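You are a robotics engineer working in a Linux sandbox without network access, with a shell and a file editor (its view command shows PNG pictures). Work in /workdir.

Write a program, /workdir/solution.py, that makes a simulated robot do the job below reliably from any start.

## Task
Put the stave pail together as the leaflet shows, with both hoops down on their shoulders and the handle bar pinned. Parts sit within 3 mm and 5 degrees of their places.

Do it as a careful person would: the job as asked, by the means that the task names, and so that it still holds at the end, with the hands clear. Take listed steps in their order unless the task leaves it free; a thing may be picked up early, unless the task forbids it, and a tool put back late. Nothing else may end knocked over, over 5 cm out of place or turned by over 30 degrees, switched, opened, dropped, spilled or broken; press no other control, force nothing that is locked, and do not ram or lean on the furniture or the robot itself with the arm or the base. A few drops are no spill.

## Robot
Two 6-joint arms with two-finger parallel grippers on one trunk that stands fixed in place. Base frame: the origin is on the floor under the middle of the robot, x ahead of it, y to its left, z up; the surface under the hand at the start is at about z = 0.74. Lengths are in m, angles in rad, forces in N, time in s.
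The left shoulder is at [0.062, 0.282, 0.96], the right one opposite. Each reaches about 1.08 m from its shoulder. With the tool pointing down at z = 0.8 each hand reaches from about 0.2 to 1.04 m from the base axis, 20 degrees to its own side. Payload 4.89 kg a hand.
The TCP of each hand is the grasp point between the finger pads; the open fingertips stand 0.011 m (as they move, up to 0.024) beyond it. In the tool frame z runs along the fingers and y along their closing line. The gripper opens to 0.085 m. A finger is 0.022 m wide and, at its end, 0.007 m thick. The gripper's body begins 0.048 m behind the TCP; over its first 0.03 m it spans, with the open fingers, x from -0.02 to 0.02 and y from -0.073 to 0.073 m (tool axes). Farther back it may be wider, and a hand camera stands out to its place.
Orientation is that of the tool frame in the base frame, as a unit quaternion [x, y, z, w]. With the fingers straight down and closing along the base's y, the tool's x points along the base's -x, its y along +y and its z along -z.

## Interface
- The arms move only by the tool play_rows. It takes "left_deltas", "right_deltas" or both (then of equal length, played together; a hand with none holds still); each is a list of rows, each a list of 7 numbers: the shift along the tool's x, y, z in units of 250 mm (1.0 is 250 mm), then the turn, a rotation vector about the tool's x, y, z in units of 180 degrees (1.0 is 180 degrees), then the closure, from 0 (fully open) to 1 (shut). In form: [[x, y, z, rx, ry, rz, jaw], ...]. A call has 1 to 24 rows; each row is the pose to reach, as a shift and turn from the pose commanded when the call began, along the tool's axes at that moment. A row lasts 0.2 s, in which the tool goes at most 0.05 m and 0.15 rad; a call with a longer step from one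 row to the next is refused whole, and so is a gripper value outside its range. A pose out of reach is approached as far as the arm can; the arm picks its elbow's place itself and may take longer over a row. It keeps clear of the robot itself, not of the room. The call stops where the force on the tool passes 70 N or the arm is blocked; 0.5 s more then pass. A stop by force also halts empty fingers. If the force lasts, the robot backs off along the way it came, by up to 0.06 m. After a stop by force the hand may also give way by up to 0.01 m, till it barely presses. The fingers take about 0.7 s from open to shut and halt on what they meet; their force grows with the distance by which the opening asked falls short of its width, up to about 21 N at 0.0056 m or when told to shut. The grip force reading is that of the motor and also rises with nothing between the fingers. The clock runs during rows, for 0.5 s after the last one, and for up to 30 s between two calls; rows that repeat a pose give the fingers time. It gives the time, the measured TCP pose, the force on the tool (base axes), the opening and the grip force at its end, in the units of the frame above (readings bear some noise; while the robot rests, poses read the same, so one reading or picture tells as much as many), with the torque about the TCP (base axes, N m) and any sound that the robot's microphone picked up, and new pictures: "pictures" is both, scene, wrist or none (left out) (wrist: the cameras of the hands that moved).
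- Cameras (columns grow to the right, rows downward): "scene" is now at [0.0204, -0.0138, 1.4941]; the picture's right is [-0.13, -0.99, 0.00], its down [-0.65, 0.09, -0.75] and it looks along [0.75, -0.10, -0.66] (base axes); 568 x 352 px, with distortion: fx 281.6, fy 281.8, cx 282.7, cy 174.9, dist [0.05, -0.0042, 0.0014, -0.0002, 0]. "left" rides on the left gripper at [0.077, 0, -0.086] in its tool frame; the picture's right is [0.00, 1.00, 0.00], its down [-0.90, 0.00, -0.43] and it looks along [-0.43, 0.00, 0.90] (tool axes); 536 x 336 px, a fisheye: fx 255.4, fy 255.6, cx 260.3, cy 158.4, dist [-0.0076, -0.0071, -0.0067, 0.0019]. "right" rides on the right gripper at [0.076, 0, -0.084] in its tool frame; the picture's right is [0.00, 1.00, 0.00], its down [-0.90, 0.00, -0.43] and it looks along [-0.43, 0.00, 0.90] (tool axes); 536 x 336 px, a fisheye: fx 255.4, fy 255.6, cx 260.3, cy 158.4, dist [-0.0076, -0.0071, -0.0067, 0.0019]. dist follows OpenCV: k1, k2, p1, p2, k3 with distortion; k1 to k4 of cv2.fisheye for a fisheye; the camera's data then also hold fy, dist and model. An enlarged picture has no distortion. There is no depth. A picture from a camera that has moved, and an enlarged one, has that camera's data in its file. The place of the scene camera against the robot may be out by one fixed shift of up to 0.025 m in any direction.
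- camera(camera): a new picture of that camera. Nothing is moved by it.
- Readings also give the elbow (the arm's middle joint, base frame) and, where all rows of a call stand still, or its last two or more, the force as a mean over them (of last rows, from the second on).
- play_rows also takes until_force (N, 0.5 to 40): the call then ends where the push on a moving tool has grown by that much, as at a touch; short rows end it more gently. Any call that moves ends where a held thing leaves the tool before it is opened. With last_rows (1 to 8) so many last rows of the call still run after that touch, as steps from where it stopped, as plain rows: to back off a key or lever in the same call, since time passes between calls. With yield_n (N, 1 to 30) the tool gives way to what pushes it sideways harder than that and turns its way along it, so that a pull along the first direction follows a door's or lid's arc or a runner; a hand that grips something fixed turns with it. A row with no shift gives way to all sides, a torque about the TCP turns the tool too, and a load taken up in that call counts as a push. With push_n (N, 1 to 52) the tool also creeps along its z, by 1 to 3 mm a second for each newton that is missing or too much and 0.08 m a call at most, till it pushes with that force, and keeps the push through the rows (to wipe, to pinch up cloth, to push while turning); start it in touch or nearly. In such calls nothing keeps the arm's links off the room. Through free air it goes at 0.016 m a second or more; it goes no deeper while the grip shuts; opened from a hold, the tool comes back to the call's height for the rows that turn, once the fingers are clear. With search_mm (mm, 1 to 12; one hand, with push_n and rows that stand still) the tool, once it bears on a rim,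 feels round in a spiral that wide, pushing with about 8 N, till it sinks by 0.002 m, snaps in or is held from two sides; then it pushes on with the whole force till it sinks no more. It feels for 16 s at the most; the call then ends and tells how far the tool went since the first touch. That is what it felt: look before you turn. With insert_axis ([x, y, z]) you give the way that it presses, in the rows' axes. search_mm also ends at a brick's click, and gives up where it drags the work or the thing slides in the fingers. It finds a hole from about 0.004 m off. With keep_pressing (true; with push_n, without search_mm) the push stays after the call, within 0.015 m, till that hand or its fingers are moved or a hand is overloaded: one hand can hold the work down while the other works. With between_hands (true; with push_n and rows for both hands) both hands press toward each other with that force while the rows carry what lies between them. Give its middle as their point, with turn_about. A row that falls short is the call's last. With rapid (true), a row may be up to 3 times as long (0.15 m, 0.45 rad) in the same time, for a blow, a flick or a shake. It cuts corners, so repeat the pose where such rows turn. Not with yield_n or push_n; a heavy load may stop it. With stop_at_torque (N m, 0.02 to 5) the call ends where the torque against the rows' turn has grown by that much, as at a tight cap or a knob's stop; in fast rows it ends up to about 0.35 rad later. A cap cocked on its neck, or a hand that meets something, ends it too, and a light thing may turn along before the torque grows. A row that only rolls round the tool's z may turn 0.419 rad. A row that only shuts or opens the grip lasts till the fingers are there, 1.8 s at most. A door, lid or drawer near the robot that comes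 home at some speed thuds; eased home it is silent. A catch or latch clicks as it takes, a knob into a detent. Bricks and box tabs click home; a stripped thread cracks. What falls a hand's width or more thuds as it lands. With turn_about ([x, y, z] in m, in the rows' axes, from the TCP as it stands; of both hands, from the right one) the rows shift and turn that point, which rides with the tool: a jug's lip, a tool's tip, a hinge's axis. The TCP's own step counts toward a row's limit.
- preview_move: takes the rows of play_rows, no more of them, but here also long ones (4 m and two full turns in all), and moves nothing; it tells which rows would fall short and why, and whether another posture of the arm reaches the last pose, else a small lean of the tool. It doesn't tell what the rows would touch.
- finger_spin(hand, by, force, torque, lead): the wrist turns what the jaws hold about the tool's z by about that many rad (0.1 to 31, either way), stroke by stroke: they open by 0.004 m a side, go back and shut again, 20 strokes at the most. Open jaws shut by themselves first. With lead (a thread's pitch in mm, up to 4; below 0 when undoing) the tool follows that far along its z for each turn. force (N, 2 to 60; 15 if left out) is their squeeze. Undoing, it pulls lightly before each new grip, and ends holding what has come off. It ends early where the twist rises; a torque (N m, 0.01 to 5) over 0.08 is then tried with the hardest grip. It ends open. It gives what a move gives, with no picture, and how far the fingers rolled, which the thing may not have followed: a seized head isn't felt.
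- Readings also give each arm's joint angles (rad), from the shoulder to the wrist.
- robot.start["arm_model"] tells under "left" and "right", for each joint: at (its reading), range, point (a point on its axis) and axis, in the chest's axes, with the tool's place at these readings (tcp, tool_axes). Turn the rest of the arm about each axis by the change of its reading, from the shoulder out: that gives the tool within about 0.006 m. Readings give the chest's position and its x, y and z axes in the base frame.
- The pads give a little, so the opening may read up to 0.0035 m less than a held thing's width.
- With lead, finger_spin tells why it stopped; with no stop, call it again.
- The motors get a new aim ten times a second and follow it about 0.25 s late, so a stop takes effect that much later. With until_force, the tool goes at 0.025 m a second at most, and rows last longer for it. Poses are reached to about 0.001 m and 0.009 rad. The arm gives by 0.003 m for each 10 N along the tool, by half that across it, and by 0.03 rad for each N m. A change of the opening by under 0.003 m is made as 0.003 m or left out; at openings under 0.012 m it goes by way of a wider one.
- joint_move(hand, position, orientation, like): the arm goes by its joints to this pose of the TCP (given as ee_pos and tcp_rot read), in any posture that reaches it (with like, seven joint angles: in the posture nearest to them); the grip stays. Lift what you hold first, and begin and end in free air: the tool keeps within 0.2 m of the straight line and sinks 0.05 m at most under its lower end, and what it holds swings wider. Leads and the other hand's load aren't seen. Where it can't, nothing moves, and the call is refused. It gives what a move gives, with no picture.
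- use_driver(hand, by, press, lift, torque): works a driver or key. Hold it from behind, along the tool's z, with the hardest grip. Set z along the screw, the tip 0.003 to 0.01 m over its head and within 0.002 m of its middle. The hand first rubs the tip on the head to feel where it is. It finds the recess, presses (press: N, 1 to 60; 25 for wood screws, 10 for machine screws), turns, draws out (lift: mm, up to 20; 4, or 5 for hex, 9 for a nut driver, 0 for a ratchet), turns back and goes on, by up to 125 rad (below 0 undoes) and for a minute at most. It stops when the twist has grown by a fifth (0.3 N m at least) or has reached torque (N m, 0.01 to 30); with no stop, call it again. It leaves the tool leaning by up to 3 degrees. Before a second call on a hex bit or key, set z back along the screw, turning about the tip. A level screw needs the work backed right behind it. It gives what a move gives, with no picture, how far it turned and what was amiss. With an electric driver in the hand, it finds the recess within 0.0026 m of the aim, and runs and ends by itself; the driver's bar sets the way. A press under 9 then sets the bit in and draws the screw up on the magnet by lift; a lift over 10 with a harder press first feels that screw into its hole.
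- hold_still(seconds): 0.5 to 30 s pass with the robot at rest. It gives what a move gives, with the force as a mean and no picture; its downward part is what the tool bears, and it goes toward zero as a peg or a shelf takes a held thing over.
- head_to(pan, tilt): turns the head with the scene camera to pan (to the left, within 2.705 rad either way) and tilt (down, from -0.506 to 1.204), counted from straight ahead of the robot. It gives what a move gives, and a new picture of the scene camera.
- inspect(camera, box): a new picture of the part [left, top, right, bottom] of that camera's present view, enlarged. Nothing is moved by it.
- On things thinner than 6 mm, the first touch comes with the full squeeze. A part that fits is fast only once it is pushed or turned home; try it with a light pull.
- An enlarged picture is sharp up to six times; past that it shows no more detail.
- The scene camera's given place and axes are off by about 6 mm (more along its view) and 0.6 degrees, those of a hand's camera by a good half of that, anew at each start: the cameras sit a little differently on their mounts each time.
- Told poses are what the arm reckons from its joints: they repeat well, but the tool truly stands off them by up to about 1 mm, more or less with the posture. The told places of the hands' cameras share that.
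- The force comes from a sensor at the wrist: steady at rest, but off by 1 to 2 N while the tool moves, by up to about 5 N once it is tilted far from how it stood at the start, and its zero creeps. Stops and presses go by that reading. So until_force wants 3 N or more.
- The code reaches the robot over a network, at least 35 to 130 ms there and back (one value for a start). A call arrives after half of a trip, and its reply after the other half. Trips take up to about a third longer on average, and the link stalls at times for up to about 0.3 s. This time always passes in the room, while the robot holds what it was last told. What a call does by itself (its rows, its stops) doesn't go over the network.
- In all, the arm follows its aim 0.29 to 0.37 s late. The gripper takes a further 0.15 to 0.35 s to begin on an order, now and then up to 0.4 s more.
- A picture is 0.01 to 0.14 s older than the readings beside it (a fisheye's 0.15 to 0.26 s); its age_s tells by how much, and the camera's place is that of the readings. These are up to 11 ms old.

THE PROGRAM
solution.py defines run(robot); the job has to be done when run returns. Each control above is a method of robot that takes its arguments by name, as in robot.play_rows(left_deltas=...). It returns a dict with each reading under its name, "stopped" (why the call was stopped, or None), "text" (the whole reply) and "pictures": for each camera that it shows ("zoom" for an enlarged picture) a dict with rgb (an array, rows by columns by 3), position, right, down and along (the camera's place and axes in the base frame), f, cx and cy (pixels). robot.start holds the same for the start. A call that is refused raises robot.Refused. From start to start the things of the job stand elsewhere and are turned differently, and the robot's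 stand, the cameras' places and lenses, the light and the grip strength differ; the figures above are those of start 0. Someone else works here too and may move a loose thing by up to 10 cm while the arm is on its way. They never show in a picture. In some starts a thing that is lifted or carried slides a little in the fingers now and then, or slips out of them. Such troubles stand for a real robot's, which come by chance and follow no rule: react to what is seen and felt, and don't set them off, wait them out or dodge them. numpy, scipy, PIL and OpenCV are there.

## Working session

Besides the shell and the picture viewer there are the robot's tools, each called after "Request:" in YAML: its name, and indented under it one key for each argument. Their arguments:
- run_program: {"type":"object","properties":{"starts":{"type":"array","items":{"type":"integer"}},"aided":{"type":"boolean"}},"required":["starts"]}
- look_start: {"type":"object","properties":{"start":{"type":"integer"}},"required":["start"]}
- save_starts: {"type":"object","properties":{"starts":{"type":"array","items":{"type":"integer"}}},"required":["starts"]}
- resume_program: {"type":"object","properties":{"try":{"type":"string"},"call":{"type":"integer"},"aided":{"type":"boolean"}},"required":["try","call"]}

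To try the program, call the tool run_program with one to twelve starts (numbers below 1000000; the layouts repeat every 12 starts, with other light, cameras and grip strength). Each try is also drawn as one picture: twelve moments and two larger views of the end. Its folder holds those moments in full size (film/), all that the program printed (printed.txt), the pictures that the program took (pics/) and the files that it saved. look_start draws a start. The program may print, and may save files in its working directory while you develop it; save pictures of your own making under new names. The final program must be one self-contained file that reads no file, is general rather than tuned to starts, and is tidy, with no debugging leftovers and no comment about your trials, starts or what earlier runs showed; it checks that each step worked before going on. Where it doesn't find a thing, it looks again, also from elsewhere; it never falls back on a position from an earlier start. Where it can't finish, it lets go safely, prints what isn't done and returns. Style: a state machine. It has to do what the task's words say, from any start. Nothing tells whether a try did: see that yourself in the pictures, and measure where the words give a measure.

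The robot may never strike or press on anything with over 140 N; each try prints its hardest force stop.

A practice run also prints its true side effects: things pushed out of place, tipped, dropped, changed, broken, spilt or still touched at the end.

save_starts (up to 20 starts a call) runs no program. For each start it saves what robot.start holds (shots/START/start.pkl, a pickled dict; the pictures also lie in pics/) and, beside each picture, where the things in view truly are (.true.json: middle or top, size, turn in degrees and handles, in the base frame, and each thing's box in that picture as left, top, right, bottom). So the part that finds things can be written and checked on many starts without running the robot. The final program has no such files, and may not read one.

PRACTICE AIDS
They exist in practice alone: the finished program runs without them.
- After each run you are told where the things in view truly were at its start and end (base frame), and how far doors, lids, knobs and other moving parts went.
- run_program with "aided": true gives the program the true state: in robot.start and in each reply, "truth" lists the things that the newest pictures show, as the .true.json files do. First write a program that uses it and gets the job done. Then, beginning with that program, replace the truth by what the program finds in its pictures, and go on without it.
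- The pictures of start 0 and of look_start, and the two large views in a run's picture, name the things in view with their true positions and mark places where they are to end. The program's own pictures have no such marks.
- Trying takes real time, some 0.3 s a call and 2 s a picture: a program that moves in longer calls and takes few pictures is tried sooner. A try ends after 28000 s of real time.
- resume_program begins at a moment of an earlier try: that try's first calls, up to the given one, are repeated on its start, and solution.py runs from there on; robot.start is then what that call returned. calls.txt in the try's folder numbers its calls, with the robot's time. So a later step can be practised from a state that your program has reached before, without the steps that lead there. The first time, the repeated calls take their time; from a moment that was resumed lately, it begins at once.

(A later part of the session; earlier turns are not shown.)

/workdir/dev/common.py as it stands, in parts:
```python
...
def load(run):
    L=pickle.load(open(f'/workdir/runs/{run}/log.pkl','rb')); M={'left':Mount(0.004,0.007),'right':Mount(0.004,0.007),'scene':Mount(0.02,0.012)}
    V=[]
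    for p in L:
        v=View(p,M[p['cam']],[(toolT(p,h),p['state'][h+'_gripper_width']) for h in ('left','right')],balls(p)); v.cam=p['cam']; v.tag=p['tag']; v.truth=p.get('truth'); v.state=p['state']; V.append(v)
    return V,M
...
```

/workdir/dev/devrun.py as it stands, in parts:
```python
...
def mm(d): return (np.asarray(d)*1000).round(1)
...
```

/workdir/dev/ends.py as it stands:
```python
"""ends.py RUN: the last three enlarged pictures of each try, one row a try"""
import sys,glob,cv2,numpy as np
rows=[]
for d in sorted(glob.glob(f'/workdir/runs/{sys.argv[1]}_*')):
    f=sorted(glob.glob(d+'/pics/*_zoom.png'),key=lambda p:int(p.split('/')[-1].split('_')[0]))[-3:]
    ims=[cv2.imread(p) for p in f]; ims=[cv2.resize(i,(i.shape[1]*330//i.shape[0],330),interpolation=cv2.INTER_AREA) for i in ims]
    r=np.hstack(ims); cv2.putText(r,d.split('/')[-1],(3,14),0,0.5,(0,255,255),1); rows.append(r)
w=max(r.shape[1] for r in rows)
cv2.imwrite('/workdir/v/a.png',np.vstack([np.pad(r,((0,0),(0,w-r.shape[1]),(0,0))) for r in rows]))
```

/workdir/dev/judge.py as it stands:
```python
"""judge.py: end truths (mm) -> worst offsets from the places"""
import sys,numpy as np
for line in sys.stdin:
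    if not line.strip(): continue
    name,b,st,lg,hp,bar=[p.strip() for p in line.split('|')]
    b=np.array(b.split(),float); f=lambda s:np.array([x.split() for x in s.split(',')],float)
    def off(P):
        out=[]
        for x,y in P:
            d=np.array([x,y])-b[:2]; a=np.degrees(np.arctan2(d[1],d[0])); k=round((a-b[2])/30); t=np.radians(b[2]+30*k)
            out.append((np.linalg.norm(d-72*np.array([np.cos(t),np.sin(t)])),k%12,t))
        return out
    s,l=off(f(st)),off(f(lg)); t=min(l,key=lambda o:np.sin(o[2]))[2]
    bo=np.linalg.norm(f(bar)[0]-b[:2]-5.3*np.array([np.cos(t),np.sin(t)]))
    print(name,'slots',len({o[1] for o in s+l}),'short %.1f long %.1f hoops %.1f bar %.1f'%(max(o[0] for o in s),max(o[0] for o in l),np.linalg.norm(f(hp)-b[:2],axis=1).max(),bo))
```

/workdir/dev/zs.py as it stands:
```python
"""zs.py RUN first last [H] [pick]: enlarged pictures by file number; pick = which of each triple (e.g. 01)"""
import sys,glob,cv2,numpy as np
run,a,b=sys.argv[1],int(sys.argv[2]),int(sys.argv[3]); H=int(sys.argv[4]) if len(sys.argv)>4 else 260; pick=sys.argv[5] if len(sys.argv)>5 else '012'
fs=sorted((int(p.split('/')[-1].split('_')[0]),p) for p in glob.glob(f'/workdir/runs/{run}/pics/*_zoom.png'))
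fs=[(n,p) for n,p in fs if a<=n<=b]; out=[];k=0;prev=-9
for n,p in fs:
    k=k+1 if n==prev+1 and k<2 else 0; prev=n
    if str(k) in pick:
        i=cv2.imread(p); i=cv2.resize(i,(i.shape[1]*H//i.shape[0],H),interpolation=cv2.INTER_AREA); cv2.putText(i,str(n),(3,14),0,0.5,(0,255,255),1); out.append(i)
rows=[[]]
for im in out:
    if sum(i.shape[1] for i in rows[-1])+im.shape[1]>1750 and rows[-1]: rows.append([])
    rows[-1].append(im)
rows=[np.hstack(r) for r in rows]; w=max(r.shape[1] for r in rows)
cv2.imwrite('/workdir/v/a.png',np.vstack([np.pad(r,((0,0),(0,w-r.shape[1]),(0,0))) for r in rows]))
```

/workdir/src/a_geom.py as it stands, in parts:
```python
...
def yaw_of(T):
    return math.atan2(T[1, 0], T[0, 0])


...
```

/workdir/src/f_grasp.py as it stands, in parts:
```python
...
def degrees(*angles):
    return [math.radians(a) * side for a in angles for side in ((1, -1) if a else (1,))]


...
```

View /workdir/v/a.png

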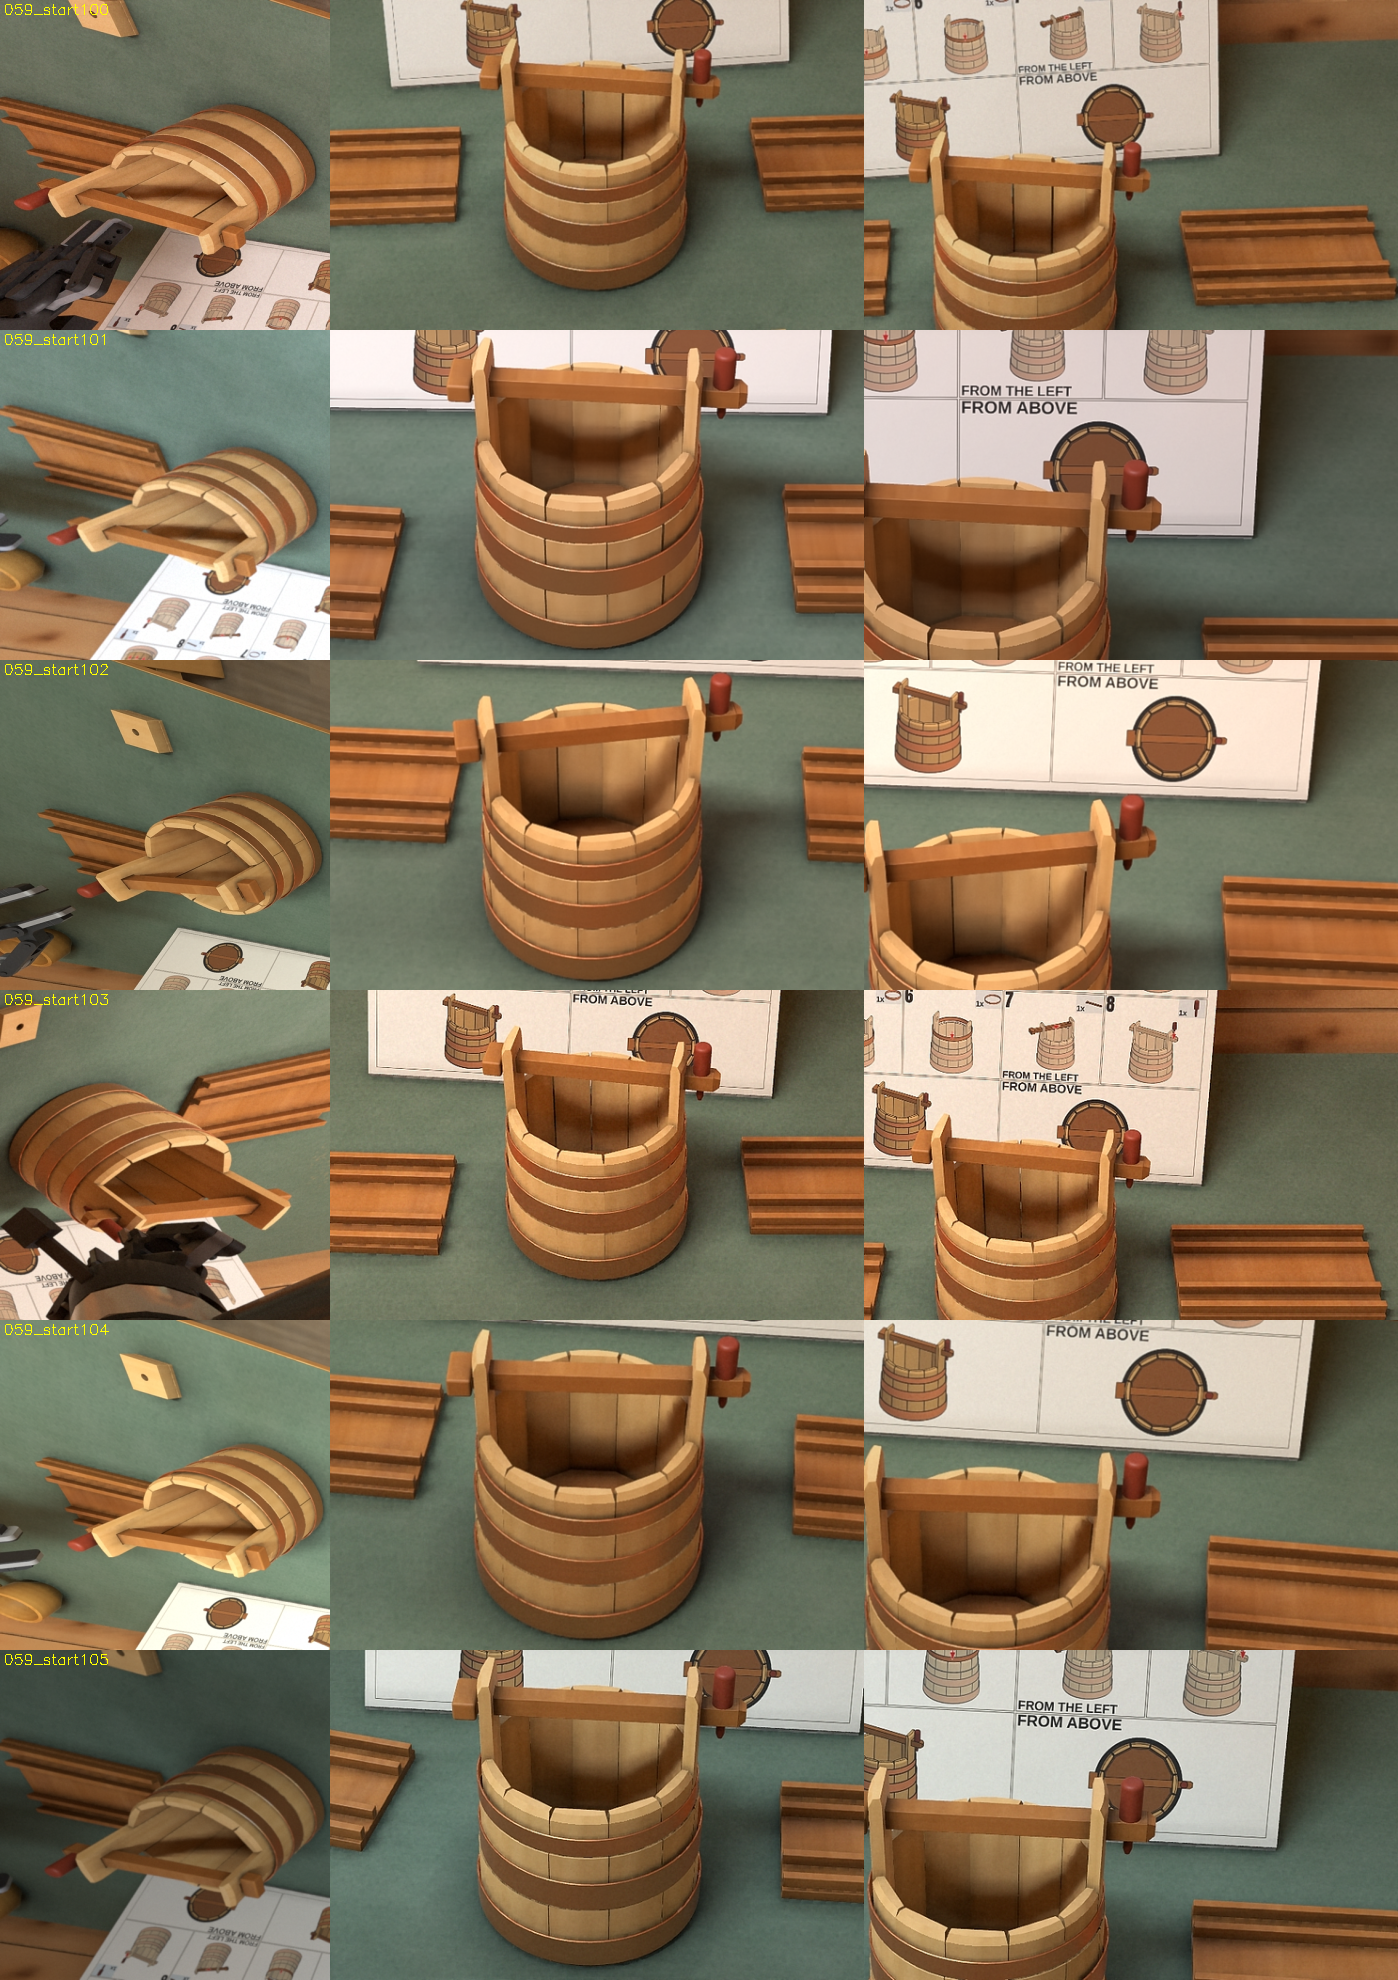

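```bash
cd /workdir && cat > dev/yawchk.py <<'E'
import sys; sys.path.insert(0,'/workdir/dev')
from devrun import *
for d in sorted(glob.glob('/workdir/runs/*')):
    st=int(d.split('start')[1])
    if st%12!=8 and '-a' not in sys.argv: continue
    cks=sorted(glob.glob(d+'/ck_*.pkl')); out=[]; last=-1
    for c in cks:
        try: job,name=pickle.load(open(c,'rb'))
        except Exception as e: continue
        if job.pail and name in('choose','finish') and len(job.pail.parts)!=last:
            last=len(job.pail.parts); out.append(f'{last}:{math.degrees(yaw_of(job.pail.bottom.T)):.2f}')
            p=job.pail.bottom.T[:2,3]
    if out: print(d.split('/')[-1],mm(p),' '.join(out))
E
python dev/yawchk.py -a; python -c "
import json
for t in json.load(open('/workdir/shots/8/pics/000_scene.true.json'))['things']:
    if 'bottom' in t['name']: print(t)"
```

```text
014_start10 [690.5  17.8] 12:-1.19
015_start10 [690.1  17.3] 14:-0.73
026_start10 [690.6  18.7] 16:-1.78
027_start14 [681.4  99.7] 16:-11.27
027_start17 [708.1  24.5] 15:-4.06
027_start20 [674.   75.6] 15:4.39
027_start22 [690.1  17.4] 16:-2.12
030_start24 [660.2  20.4] 11:0.68
030_start25 [845.4   5.8] 5:3.20
030_start28 [752.2 -15.8] 16:-8.63
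030_start30 [661.8  43.1] 11:11.74
032_start37 [782.1  25.8] 16:10.18
032_start40 [753.2 -15.2] 16:-8.27
032_start43 [786.8  15.4] 16:-10.35
033_start45 [763.1  70.7] 16:-0.08
033_start47 [710.9  70.3] 16:0.40
033_start48 [660.3  20.6] 16:0.87
033_start54 [662.2  42.6] 16:12.57
037_start56 [674.   74.2] 16:3.51
037_start60 [660.7  20.6] 16:-0.16
037_start62 [682.9 100.6] 16:-11.61
037_start66 [661.2  43.2] 16:11.20
042_start75 [759.5  70.5] 16:-0.36
046_start62 [682.9 100.2] 16:-11.58
048_start62 [683. 100.] 16:-11.42
049_start62 [683.2 100.4] 16:-11.80
058_start98 [682.5 101. ] 16:-11.13
{'name': 'pail bottom', 'centre': [0.674, 0.075, 0.754], 'size': [0.168, 0.168, 0.028], 'yaw': -87.0, 'tilt': 0, 'foot_top_z': [0.74, 0.768], 'box': [259, 169, 298, 201]}
```

Request:
run_program:
  starts: [106,107,108,109,110,111]

```text
start 106: the program ran to its end; ended at 691 s after 494 calls; force stops 0; side effects: none; picture: runs/060_start106/film.png
truly, at the start (base frame, m): pail bottom middle [0.689, 0.017, 0.754], turned -92.0 degrees; short stave middle [0.515, -0.171, 0.8], turned 173.0 degrees; short stave middle [0.846, -0.074, 0.8], turned 134.0 degrees; short stave middle [0.626, -0.144, 0.8], turned -139.0 degrees; long stave middle [0.891, -0.195, 0.755], turned -139.0 degrees; short stave middle [0.878, -0.003, 0.8], turned -44.0 degrees; short stave middle [0.831, -0.351, 0.8], turned -1.0 degrees; short stave middle [0.908, 0.351, 0.8], turned 24.0 degrees; short stave middle [0.858, 0.421, 0.8], turned 76.0 degrees; short stave middle [0.883, 0.294, 0.8], turned -20.0 degrees; long stave middle [0.874, 0.073, 0.829], turned 54.0 degrees; short stave middle [0.875, 0.186, 0.8], turned -102.0 degrees; short stave middle [0.813, 0.122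, 0.8], turned 8.0 degrees; wide hoop middle [0.579, 0.304, 0.752], turned -4.0 degrees; narrow hoop middle [0.578, -0.296, 0.747], turned 176.0 degrees; handle bar middle [0.527, 0.04, 0.747], turned -112.0 degrees
truly, at the end (base frame, m): pail bottom middle [0.689, 0.017, 0.754], turned -92.0 degrees; short stave middle [0.729, 0.078, 0.814], turned 148.0 degrees; short stave middle [0.656, 0.081, 0.814], turned -152.0 degrees; short stave middle [0.753, 0.05, 0.814], turned 118.0 degrees; long stave middle [0.693, 0.089, 0.843], turned 177.0 degrees; short stave middle [0.618, 0.02, 0.814], turned -92.0 degrees; short stave middle [0.723, -0.046, 0.814], turned 28.0 degrees; short stave middle [0.75, -0.021, 0.814], turned 57.0 degrees; short stave middle [0.626, -0.016, 0.814], turned -62.0 degrees; short stave middle [0.651, -0.043, 0.814], turned -32.0 degrees; long stave middle [0.686, -0.055, 0.843], turned -3.0 degrees; short stave middle [0.629, 0.056, 0.814], turned -123.0 degrees; short stave middle [0.761, 0.014, 0.814], turned 88.0 degrees; wide hoop middle [0.69, 0.017, 0.808], turned -66.0 degrees; narrow hoop middle [0.69, 0.017, 0.85], turned -113.0 degrees; handle bar middle [0.69, 0.011, 0.909], turned -92.0 degrees
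The pail is together.

start 107: the program ran to its end; ended at 766 s after 536 calls; force stops 0; side effects: none; picture: runs/060_start107/film.png
truly, at the start (base frame, m): pail bottom middle [0.71, 0.07, 0.754], turned -90.0 degrees; short stave middle [0.901, -0.254, 0.8], turned -168.0 degrees; short stave middle [0.865, -0.047, 0.8], turned -125.0 degrees; short stave middle [0.734, -0.288, 0.8], turned 96.0 degrees; long stave middle [0.658, -0.31, 0.753], turned -180.0 degrees; short stave middle [0.569, 0.112, 0.8], turned 161.0 degrees; short stave middle [0.861, 0.135, 0.8], turned 148.0 degrees; short stave middle [0.767, 0.193, 0.8], turned -67.0 degrees; short stave middle [0.839, 0.07, 0.8], turned 163.0 degrees; short stave middle [0.81, 0.433, 0.8], turned -118.0 degrees; long stave middle [0.872, 0.378, 0.746], turned 5.0 degrees; short stave middle [0.559, 0.162, 0.8], turned 132.0 degrees; short stave middle [0.708, 0.44, 0.8], turned -137.0 degrees; wide hoop middle [0.548, 0.393, 0.752], turned -49.0 degrees; narrow hoop middle [0.592, -0.19, 0.747], turned -90.0 degrees; handle bar middle [0.474, -0.112, 0.747], turned 91.0 degrees
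truly, at the end (base frame, m): pail bottom middle [0.71, 0.07, 0.754], turned -90.0 degrees; short stave middle [0.673, 0.131, 0.814], turned -150.0 degrees; short stave middle [0.648, 0.034, 0.814], turned -60.0 degrees; short stave middle [0.647, 0.105, 0.814], turned -120.0 degrees; long stave middle [0.708, 0.142, 0.843], turned -179.0 degrees; short stave middle [0.745, 0.132, 0.814], turned 151.0 degrees; short stave middle [0.772, 0.106, 0.814], turned 120.0 degrees; short stave middle [0.674, 0.008, 0.814], turned -30.0 degrees; short stave middle [0.746, 0.008, 0.814], turned 30.0 degrees; short stave middle [0.638, 0.069, 0.814], turned -90.0 degrees; long stave middle [0.71, -0.003, 0.843], turned 0.0 degrees; short stave middle [0.773, 0.034, 0.814], turned 60.0 degrees; short stave middle [0.782, 0.07, 0.814], turned 90.0 degrees; wide hoop middle [0.71, 0.07, 0.808], turned -107.0 degrees; narrow hoop middle [0.71, 0.069, 0.85], turned -102.0 degrees; handle bar middle [0.71, 0.064, 0.909], turned -89.0 degrees
The pail is together.

start 108: the simulator could not run this start; take another

start 109: the simulator could not run this start; take another

start 110: the program ran to its end; ended at 951 s after 622 calls; force stops 0; side effects: none; picture: runs/060_start110/film.png
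truly, at the start (base frame, m): pail bottom middle [0.681, 0.1, 0.754], turned 79.0 degrees; short stave middle [0.88, -0.048, 0.8], turned 72.0 degrees; short stave middle [0.668, -0.039, 0.8], turned 42.0 degrees; short stave middle [0.781, -0.312, 0.8], turned -37.0 degrees; long stave middle [0.77, -0.092, 0.838], turned -171.0 degrees; short stave middle [0.618, -0.125, 0.8], turned 30.0 degrees; short stave middle [0.591, -0.051, 0.8], turned 25.0 degrees; short stave middle [0.834, 0.007, 0.8], turned 7.0 degrees; short stave middle [0.845, 0.095, 0.8], turned -36.0 degrees; short stave middle [0.882, 0.305, 0.8], turned 38.0 degrees; long stave middle [0.891, 0.396, 0.746], turned -23.0 degrees; short stave middle [0.873, 0.458, 0.8], turned -50.0 degrees; short stave middle [0.82, 0.294, 0.809], turned -85.0 degrees; wide hoop middle [0.58, 0.383, 0.752], turned -59.0 degrees; narrow hoop middle [0.588, -0.267, 0.747], turned 167.0 degrees; handle bar middle [0.531, 0.149, 0.747], turned -89.0 degrees
truly, at the end (base frame, m): pail bottom middle [0.681, 0.1, 0.754], turned 79.0 degrees; short stave middle [0.614, 0.077, 0.814], turned -72.0 degrees; short stave middle [0.658, 0.168, 0.814], turned -161.0 degrees; short stave middle [0.628, 0.147, 0.814], turned -131.0 degrees; long stave middle [0.695, 0.171, 0.843], turned 169.0 degrees; short stave middle [0.752, 0.086, 0.814], turned 79.0 degrees; short stave middle [0.611, 0.114, 0.814], turned -101.0 degrees; short stave middle [0.735, 0.052, 0.814], turned 49.0 degrees; short stave middle [0.749, 0.123, 0.814], turned 109.0 degrees; short stave middle [0.705, 0.032, 0.814], turned 19.0 degrees; long stave middle [0.668, 0.029, 0.843], turned -11.0 degrees; short stave middle [0.634, 0.046, 0.814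], turned -40.0 degrees; short stave middle [0.729, 0.154, 0.814], turned 139.0 degrees; wide hoop middle [0.682, 0.1, 0.808], turned -24.0 degrees; narrow hoop middle [0.681, 0.1, 0.85], turned -144.0 degrees; handle bar middle [0.681, 0.094, 0.909], turned -101.0 degrees
carry: stopped in row 14 (right hand): the held thing left the tool; the commanded pose is now the measured one
Once more: the short stave has shifted in the hand
Once more: the hoop meets the long staves
Once more: the narrow hoop has shifted in the hand
The pail is together.

start 111: the program ran to its end; ended at 996 s after 641 calls; force stops 0; side effects: none; picture: runs/060_start111/film.png
truly, at the start (base frame, m): pail bottom middle [0.76, 0.07, 0.754], turned -90.0 degrees; short stave middle [0.918, -0.286, 0.8], turned -170.0 degrees; short stave middle [0.94, 0.015, 0.8], turned 110.0 degrees; short stave middle [0.685, -0.059, 0.8], turned 45.0 degrees; long stave middle [0.963, -0.162, 0.746], turned -153.0 degrees; short stave middle [0.763, -0.06, 0.8], turned -18.0 degrees; short stave middle [0.718, 0.221, 0.8], turned 169.0 degrees; short stave middle [0.855, 0.201, 0.8], turned -127.0 degrees; short stave middle [0.651, 0.279, 0.8], turned 66.0 degrees; short stave middle [0.804, 0.503, 0.747], turned 178.0 degrees; long stave middle [0.795, 0.121, 0.776], turned 86.0 degrees; short stave middle [0.571, 0.025, 0.8], turned 158.0 degrees; short stave middle [0.92, 0.17, 0.8], turned -84.0 degrees; wide hoop middle [0.644, 0.425, 0.752], turned -92.0 degrees; narrow hoop middle [0.655, -0.21, 0.747], turned -99.0 degrees; handle bar middle [0.638, 0.133, 0.747], turned 87.0 degrees
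truly, at the end (base frame, m): pail bottom middle [0.76, 0.07, 0.754], turned -90.0 degrees; short stave middle [0.724, 0.132, 0.814], turned -150.0 degrees; short stave middle [0.697, 0.105, 0.814], turned -119.0 degrees; short stave middle [0.796, 0.008, 0.814], turned 30.0 degrees; long stave middle [0.759, 0.142, 0.843], turned -180.0 degrees; short stave middle [0.832, 0.07, 0.814], turned 90.0 degrees; short stave middle [0.822, 0.034, 0.814], turned 60.0 degrees; short stave middle [0.822, 0.105, 0.814], turned 120.0 degrees; short stave middle [0.724, 0.007, 0.814], turned -30.0 degrees; short stave middle [0.688, 0.07, 0.814], turned -90.0 degrees; long stave middle [0.761, -0.003, 0.843], turned 1.0 degrees; short stave middle [0.796, 0.132, 0.814], turned 150.0 degrees; short stave middle [0.698, 0.034, 0.814], turned -60.0 degrees; wide hoop middle [0.759, 0.069, 0.808], turned -151.0 degrees; narrow hoop middle [0.759, 0.069, 0.85], turned -112.0 degrees; handle bar middle [0.76, 0.064, 0.909], turned -89.0 degrees
carry: the handle bar can't be fitted as it is held
Once more: the pin has shifted in the hand
The pail is together.
```

```bash
cd /workdir; ls runs | tail -8; for s in 108 109; do ls runs/060_start$s 2>&1 | head; tail -3 runs/060_start$s/calls.txt 2>&1; cat runs/060_start$s/printed.txt 2>&1; ls runs/060_start$s/pics 2>/dev/null | wc -l; done; free -m; dmesg 2>/dev/null | tail -5
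python dev/judge.py <<'E'
106|689 17 -92|729 78,656 81,753 50,618 20,723 -46,750 -21,626 -16,651 -43,629 56,761 14|693 89,686 -55|690 17,690 17|690 11
107|710 70 -90|673 131,648 34,647 105,745 132,772 106,674 8,746 8,638 69,773 34,782 70|708 142,710 -3|710 70,710 69|710 64
110|681 100 79|614 77,658 168,628 147,752 86,611 114,735 52,749 123,705 32,634 46,729 154|695 171,668 29|682 100,681 100|681 94
111|760 70 -90|724 132,697 105,796 8,832 70,822 34,822 105,724 7,688 70,796 132,698 34|759 142,761 -3|759 69,759 69|760 64
E
```

```text
059_start104
059_start105
060_start106
060_start107
060_start108
060_start109
060_start110
060_start111
pics
printed.txt
solution.py
tail: cannot open 'runs/060_start108/calls.txt' for reading: No such file or directory
pick: stopped in row 5 (right hand): the held thing left the tool; the commanded pose is now the measured one
Once more: the short stave has shifted in the hand
Once more: the short stave has shifted in the hand
pick: the fingers did not close on the short stave
718
pics
printed.txt
solution.py
tail: cannot open 'runs/060_start109/calls.txt' for reading: No such file or directory
Once more: the short stave has shifted in the hand
pick: stopped in row 3 (right hand): the held thing left the tool; the commanded pose is now the measured one
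pick: the fingers did not close on the handle bar
Once more: the handle bar has shifted in the hand
738
               total        used        free      shared  buff/cache   available
Mem:            3984         348        3536          13         343        3636
Swap:              0           0           0
106 slots 12 short 1.8 long 1.5 hoops 1.0 bar 1.4
107 slots 12 short 1.7 long 2.0 hoops 1.0 bar 0.7
110 slots 12 short 1.4 long 0.8 hoops 1.0 bar 1.3
111 slots 12 short 1.2 long 1.4 hoops 1.4 bar 0.7
```

```bash
cd /workdir && for s in 106 107 108 109 110 111; do echo $s $(ls -t --time-style=full-iso -l runs/060_start$s/pics | sed -n '2p;$p' | awk '{print $7,$9}'); done; uptime; python dev/ends.py 060
```

```text
106 00:00:00.000000000 000_left.json 00:00:00.000000000 534_zoom.png
107 00:00:00.000000000 000_left.json 00:00:00.000000000 579_zoom.png
108 00:00:00.000000000 000_left.json 00:00:00.000000000 788_zoom.png
109 00:00:00.000000000 000_left.json 00:00:00.000000000 814_zoom.png
110 00:00:00.000000000 000_left.json 00:00:00.000000000 668_zoom.png
111 00:00:00.000000000 000_left.json 00:00:00.000000000 687_zoom.png
 20:49:20 up  3:22,  0 users,  load average: 0.23, 0.72, 0.97
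```

View /workdir/v/a.png

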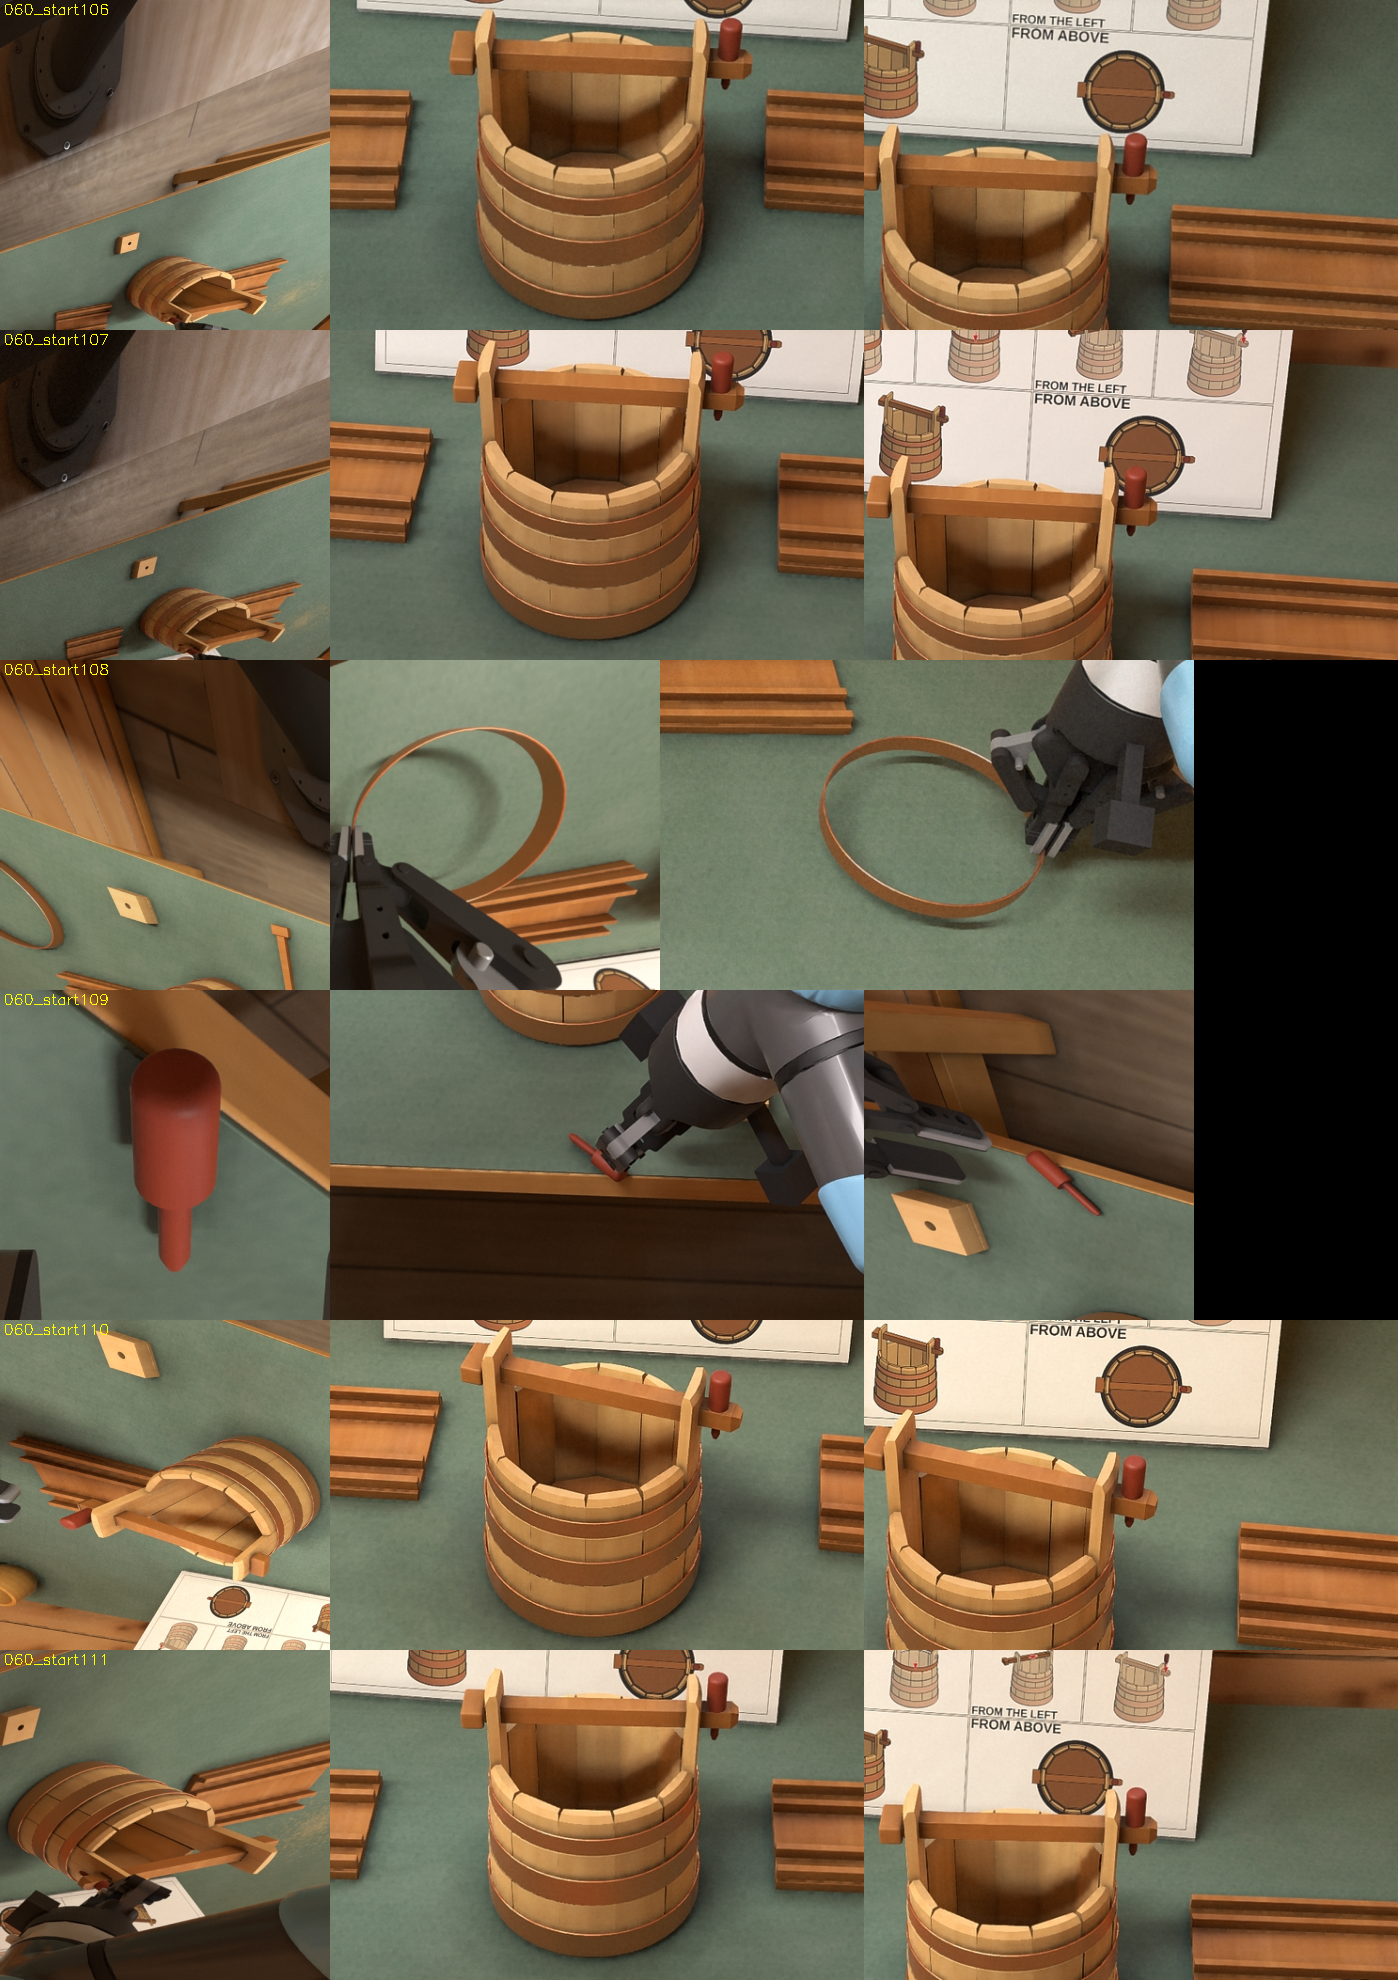

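```bash
cd /workdir && cat > dev/pinhist.py <<'E'
"""pinhist.py RUN: zooms in which the red pin shows large, to follow its history"""
import sys,glob,cv2,numpy as np
fs=sorted((int(p.split('/')[-1].split('_')[0]),p) for p in glob.glob(f'/workdir/runs/{sys.argv[1]}/pics/*.png'))
sel=[]
for n,p in fs:
    i=cv2.imread(p); b,g,r=[i[...,k].astype(int) for k in range(3)]
    m=(r>2.1*g)&(r>90)&(g<1.45*b)
    if n==0 or m.sum()>int(sys.argv[2]): sel.append((n,p,int(m.sum())))
print([(n,p.split('_')[-1][:-4],c) for n,p,c in sel])
E
python dev/pinhist.py 060_start109 250; python dev/pinhist.py 057_start98 250
```

```text
[(0, 'left', 33), (0, 'right', 39), (0, 'scene', 0), (51, 'zoom', 1091), (59, 'zoom', 999), (185, 'zoom', 439), (192, 'zoom', 457), (246, 'zoom', 423), (261, 'zoom', 445), (268, 'zoom', 472), (285, 'zoom', 482), (292, 'zoom', 459), (310, 'zoom', 495), (318, 'zoom', 445), (334, 'zoom', 476), (342, 'zoom', 445), (347, 'zoom', 484), (354, 'zoom', 460), (361, 'zoom', 475), (368, 'zoom', 441), (583, 'zoom', 285), (591, 'zoom', 337), (598, 'zoom', 389), (623, 'zoom', 318), (634, 'zoom', 322), (640, 'zoom', 396), (652, 'zoom', 494), (660, 'zoom', 401), (669, 'zoom', 431), (690, 'zoom', 403), (694, 'zoom', 397), (696, 'zoom', 434), (700, 'zoom', 322), (701, 'zoom', 444), (702, 'zoom', 766), (748, 'zoom', 432), (752, 'zoom', 407), (761, 'zoom', 407), (763, 'zoom', 1420), (764, 'zoom', 459), (765, 'zoom', 857), (771, 'zoom', 416), (772, 'zoom', 619), (812, 'zoom', 19142), (813, 'zoom', 274), (814, 'zoom', 1062)]
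[(0, 'left', 3), (0, 'right', 0), (0, 'scene', 0), (199, 'zoom', 394), (206, 'zoom', 362), (211, 'zoom', 274), (216, 'zoom', 257), (240, 'zoom', 276), (252, 'zoom', 330), (259, 'zoom', 349), (276, 'zoom', 283), (306, 'zoom', 379), (449, 'zoom', 292), (456, 'zoom', 285), (462, 'zoom', 356), (715, 'zoom', 387), (722, 'zoom', 351), (733, 'zoom', 265), (739, 'zoom', 299), (788, 'zoom', 13026), (789, 'zoom', 360), (795, 'zoom', 5275), (816, 'zoom', 1014)]
```

```bash
cd /workdir && python dev/zs.py 060_start109 745 814 250 012; ls runs/060_start109/pics | grep png | sort -n | sed -n '/^74[0-9]/,$p' | tr '\n' ' '
```

```text
741_scene.png 742_scene.png 743_zoom.png 744_zoom.png 745_zoom.png 746_zoom.png 747_zoom.png 748_zoom.png 750_zoom.png 751_zoom.png 752_zoom.png 759_zoom.png 760_zoom.png 761_zoom.png 763_zoom.png 764_zoom.png 765_zoom.png 770_zoom.png 771_zoom.png 772_zoom.png 774_zoom.png 775_zoom.png 776_zoom.png 778_zoom.png 779_zoom.png 780_zoom.png 783_zoom.png 784_zoom.png 785_zoom.png 791_zoom.png 792_zoom.png 793_zoom.png 799_zoom.png 800_zoom.png 801_zoom.png 807_zoom.png 808_zoom.png 809_zoom.png 812_zoom.png 813_zoom.png 814_zoom.png 
```

View /workdir/v/a.png

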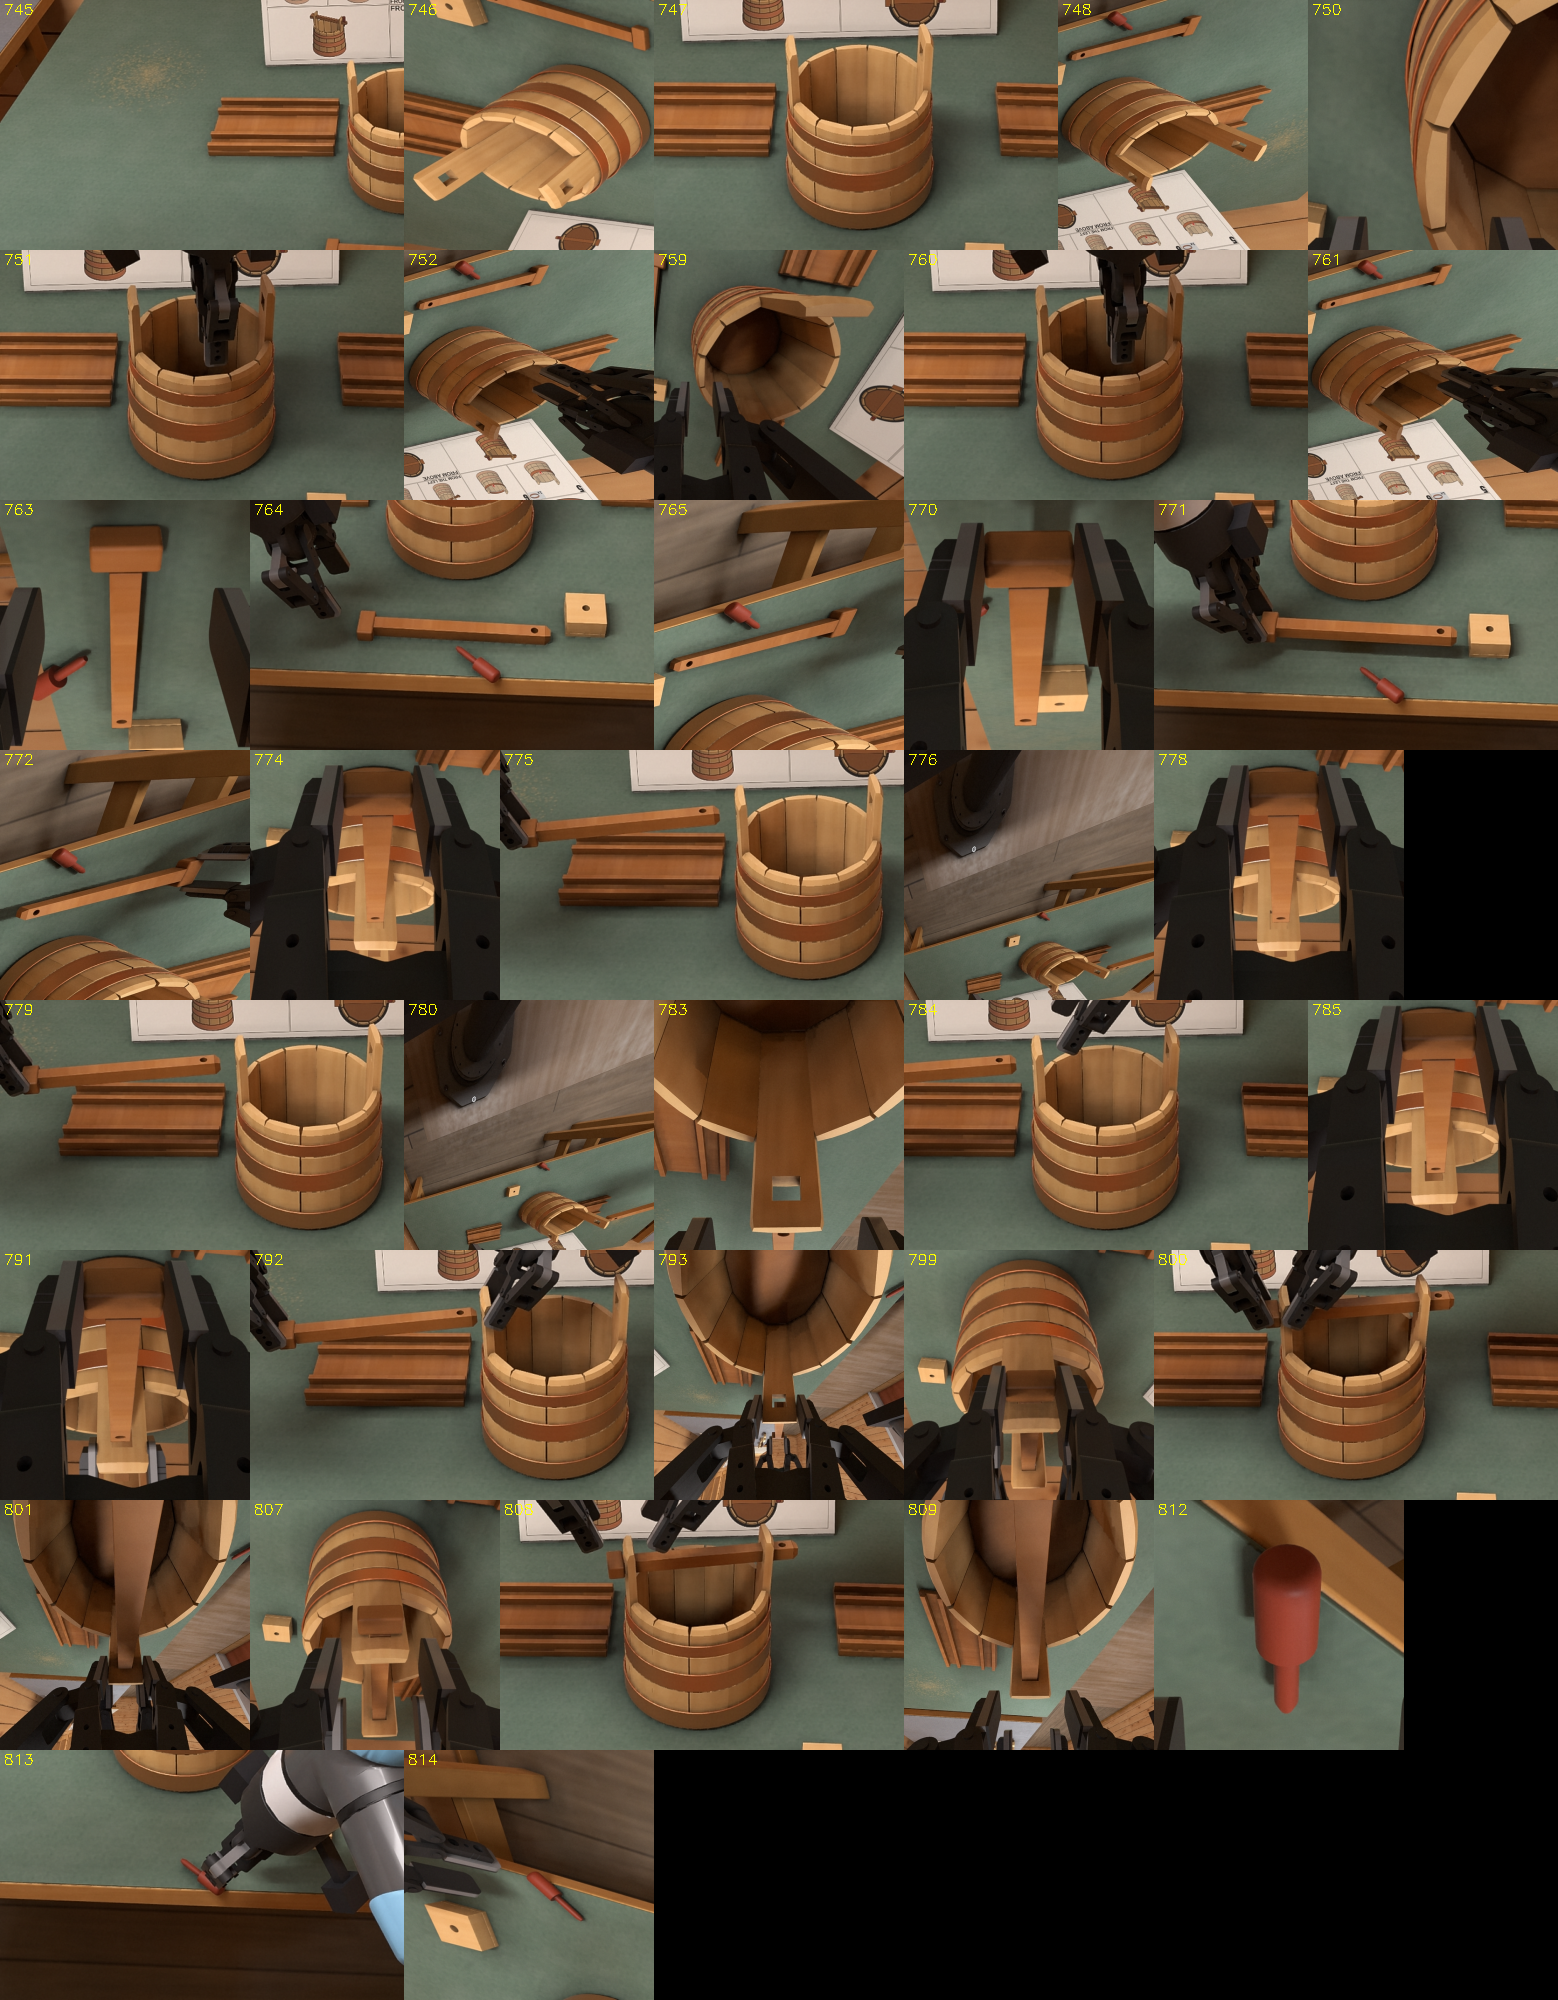

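```bash
cd /workdir && python - <<'E'
import cv2,glob,numpy as np
ims=[]
for r,ns in (('060_start109',(0,51,185,696,700,701,702)),('057_start97',(0,))):
  for n in ns:
    p=sorted(glob.glob(f'runs/{r}/pics/{n:03d}_*.png'))[-1]; i=cv2.imread(p); i=cv2.resize(i,(i.shape[1]*380//i.shape[0],380)); cv2.putText(i,f'{r[4:]} {n}',(3,14),0,0.5,(0,255,255),1); ims.append(i)
rows=[np.hstack(ims[k:k+3]) for k in (0,3,6)]; w=max(r.shape[1] for r in rows)
cv2.imwrite('v/a.png',np.vstack([np.pad(r,((0,0),(0,w-r.shape[1]),(0,0))) for r in rows]))
E
```

```text
(no output)
```

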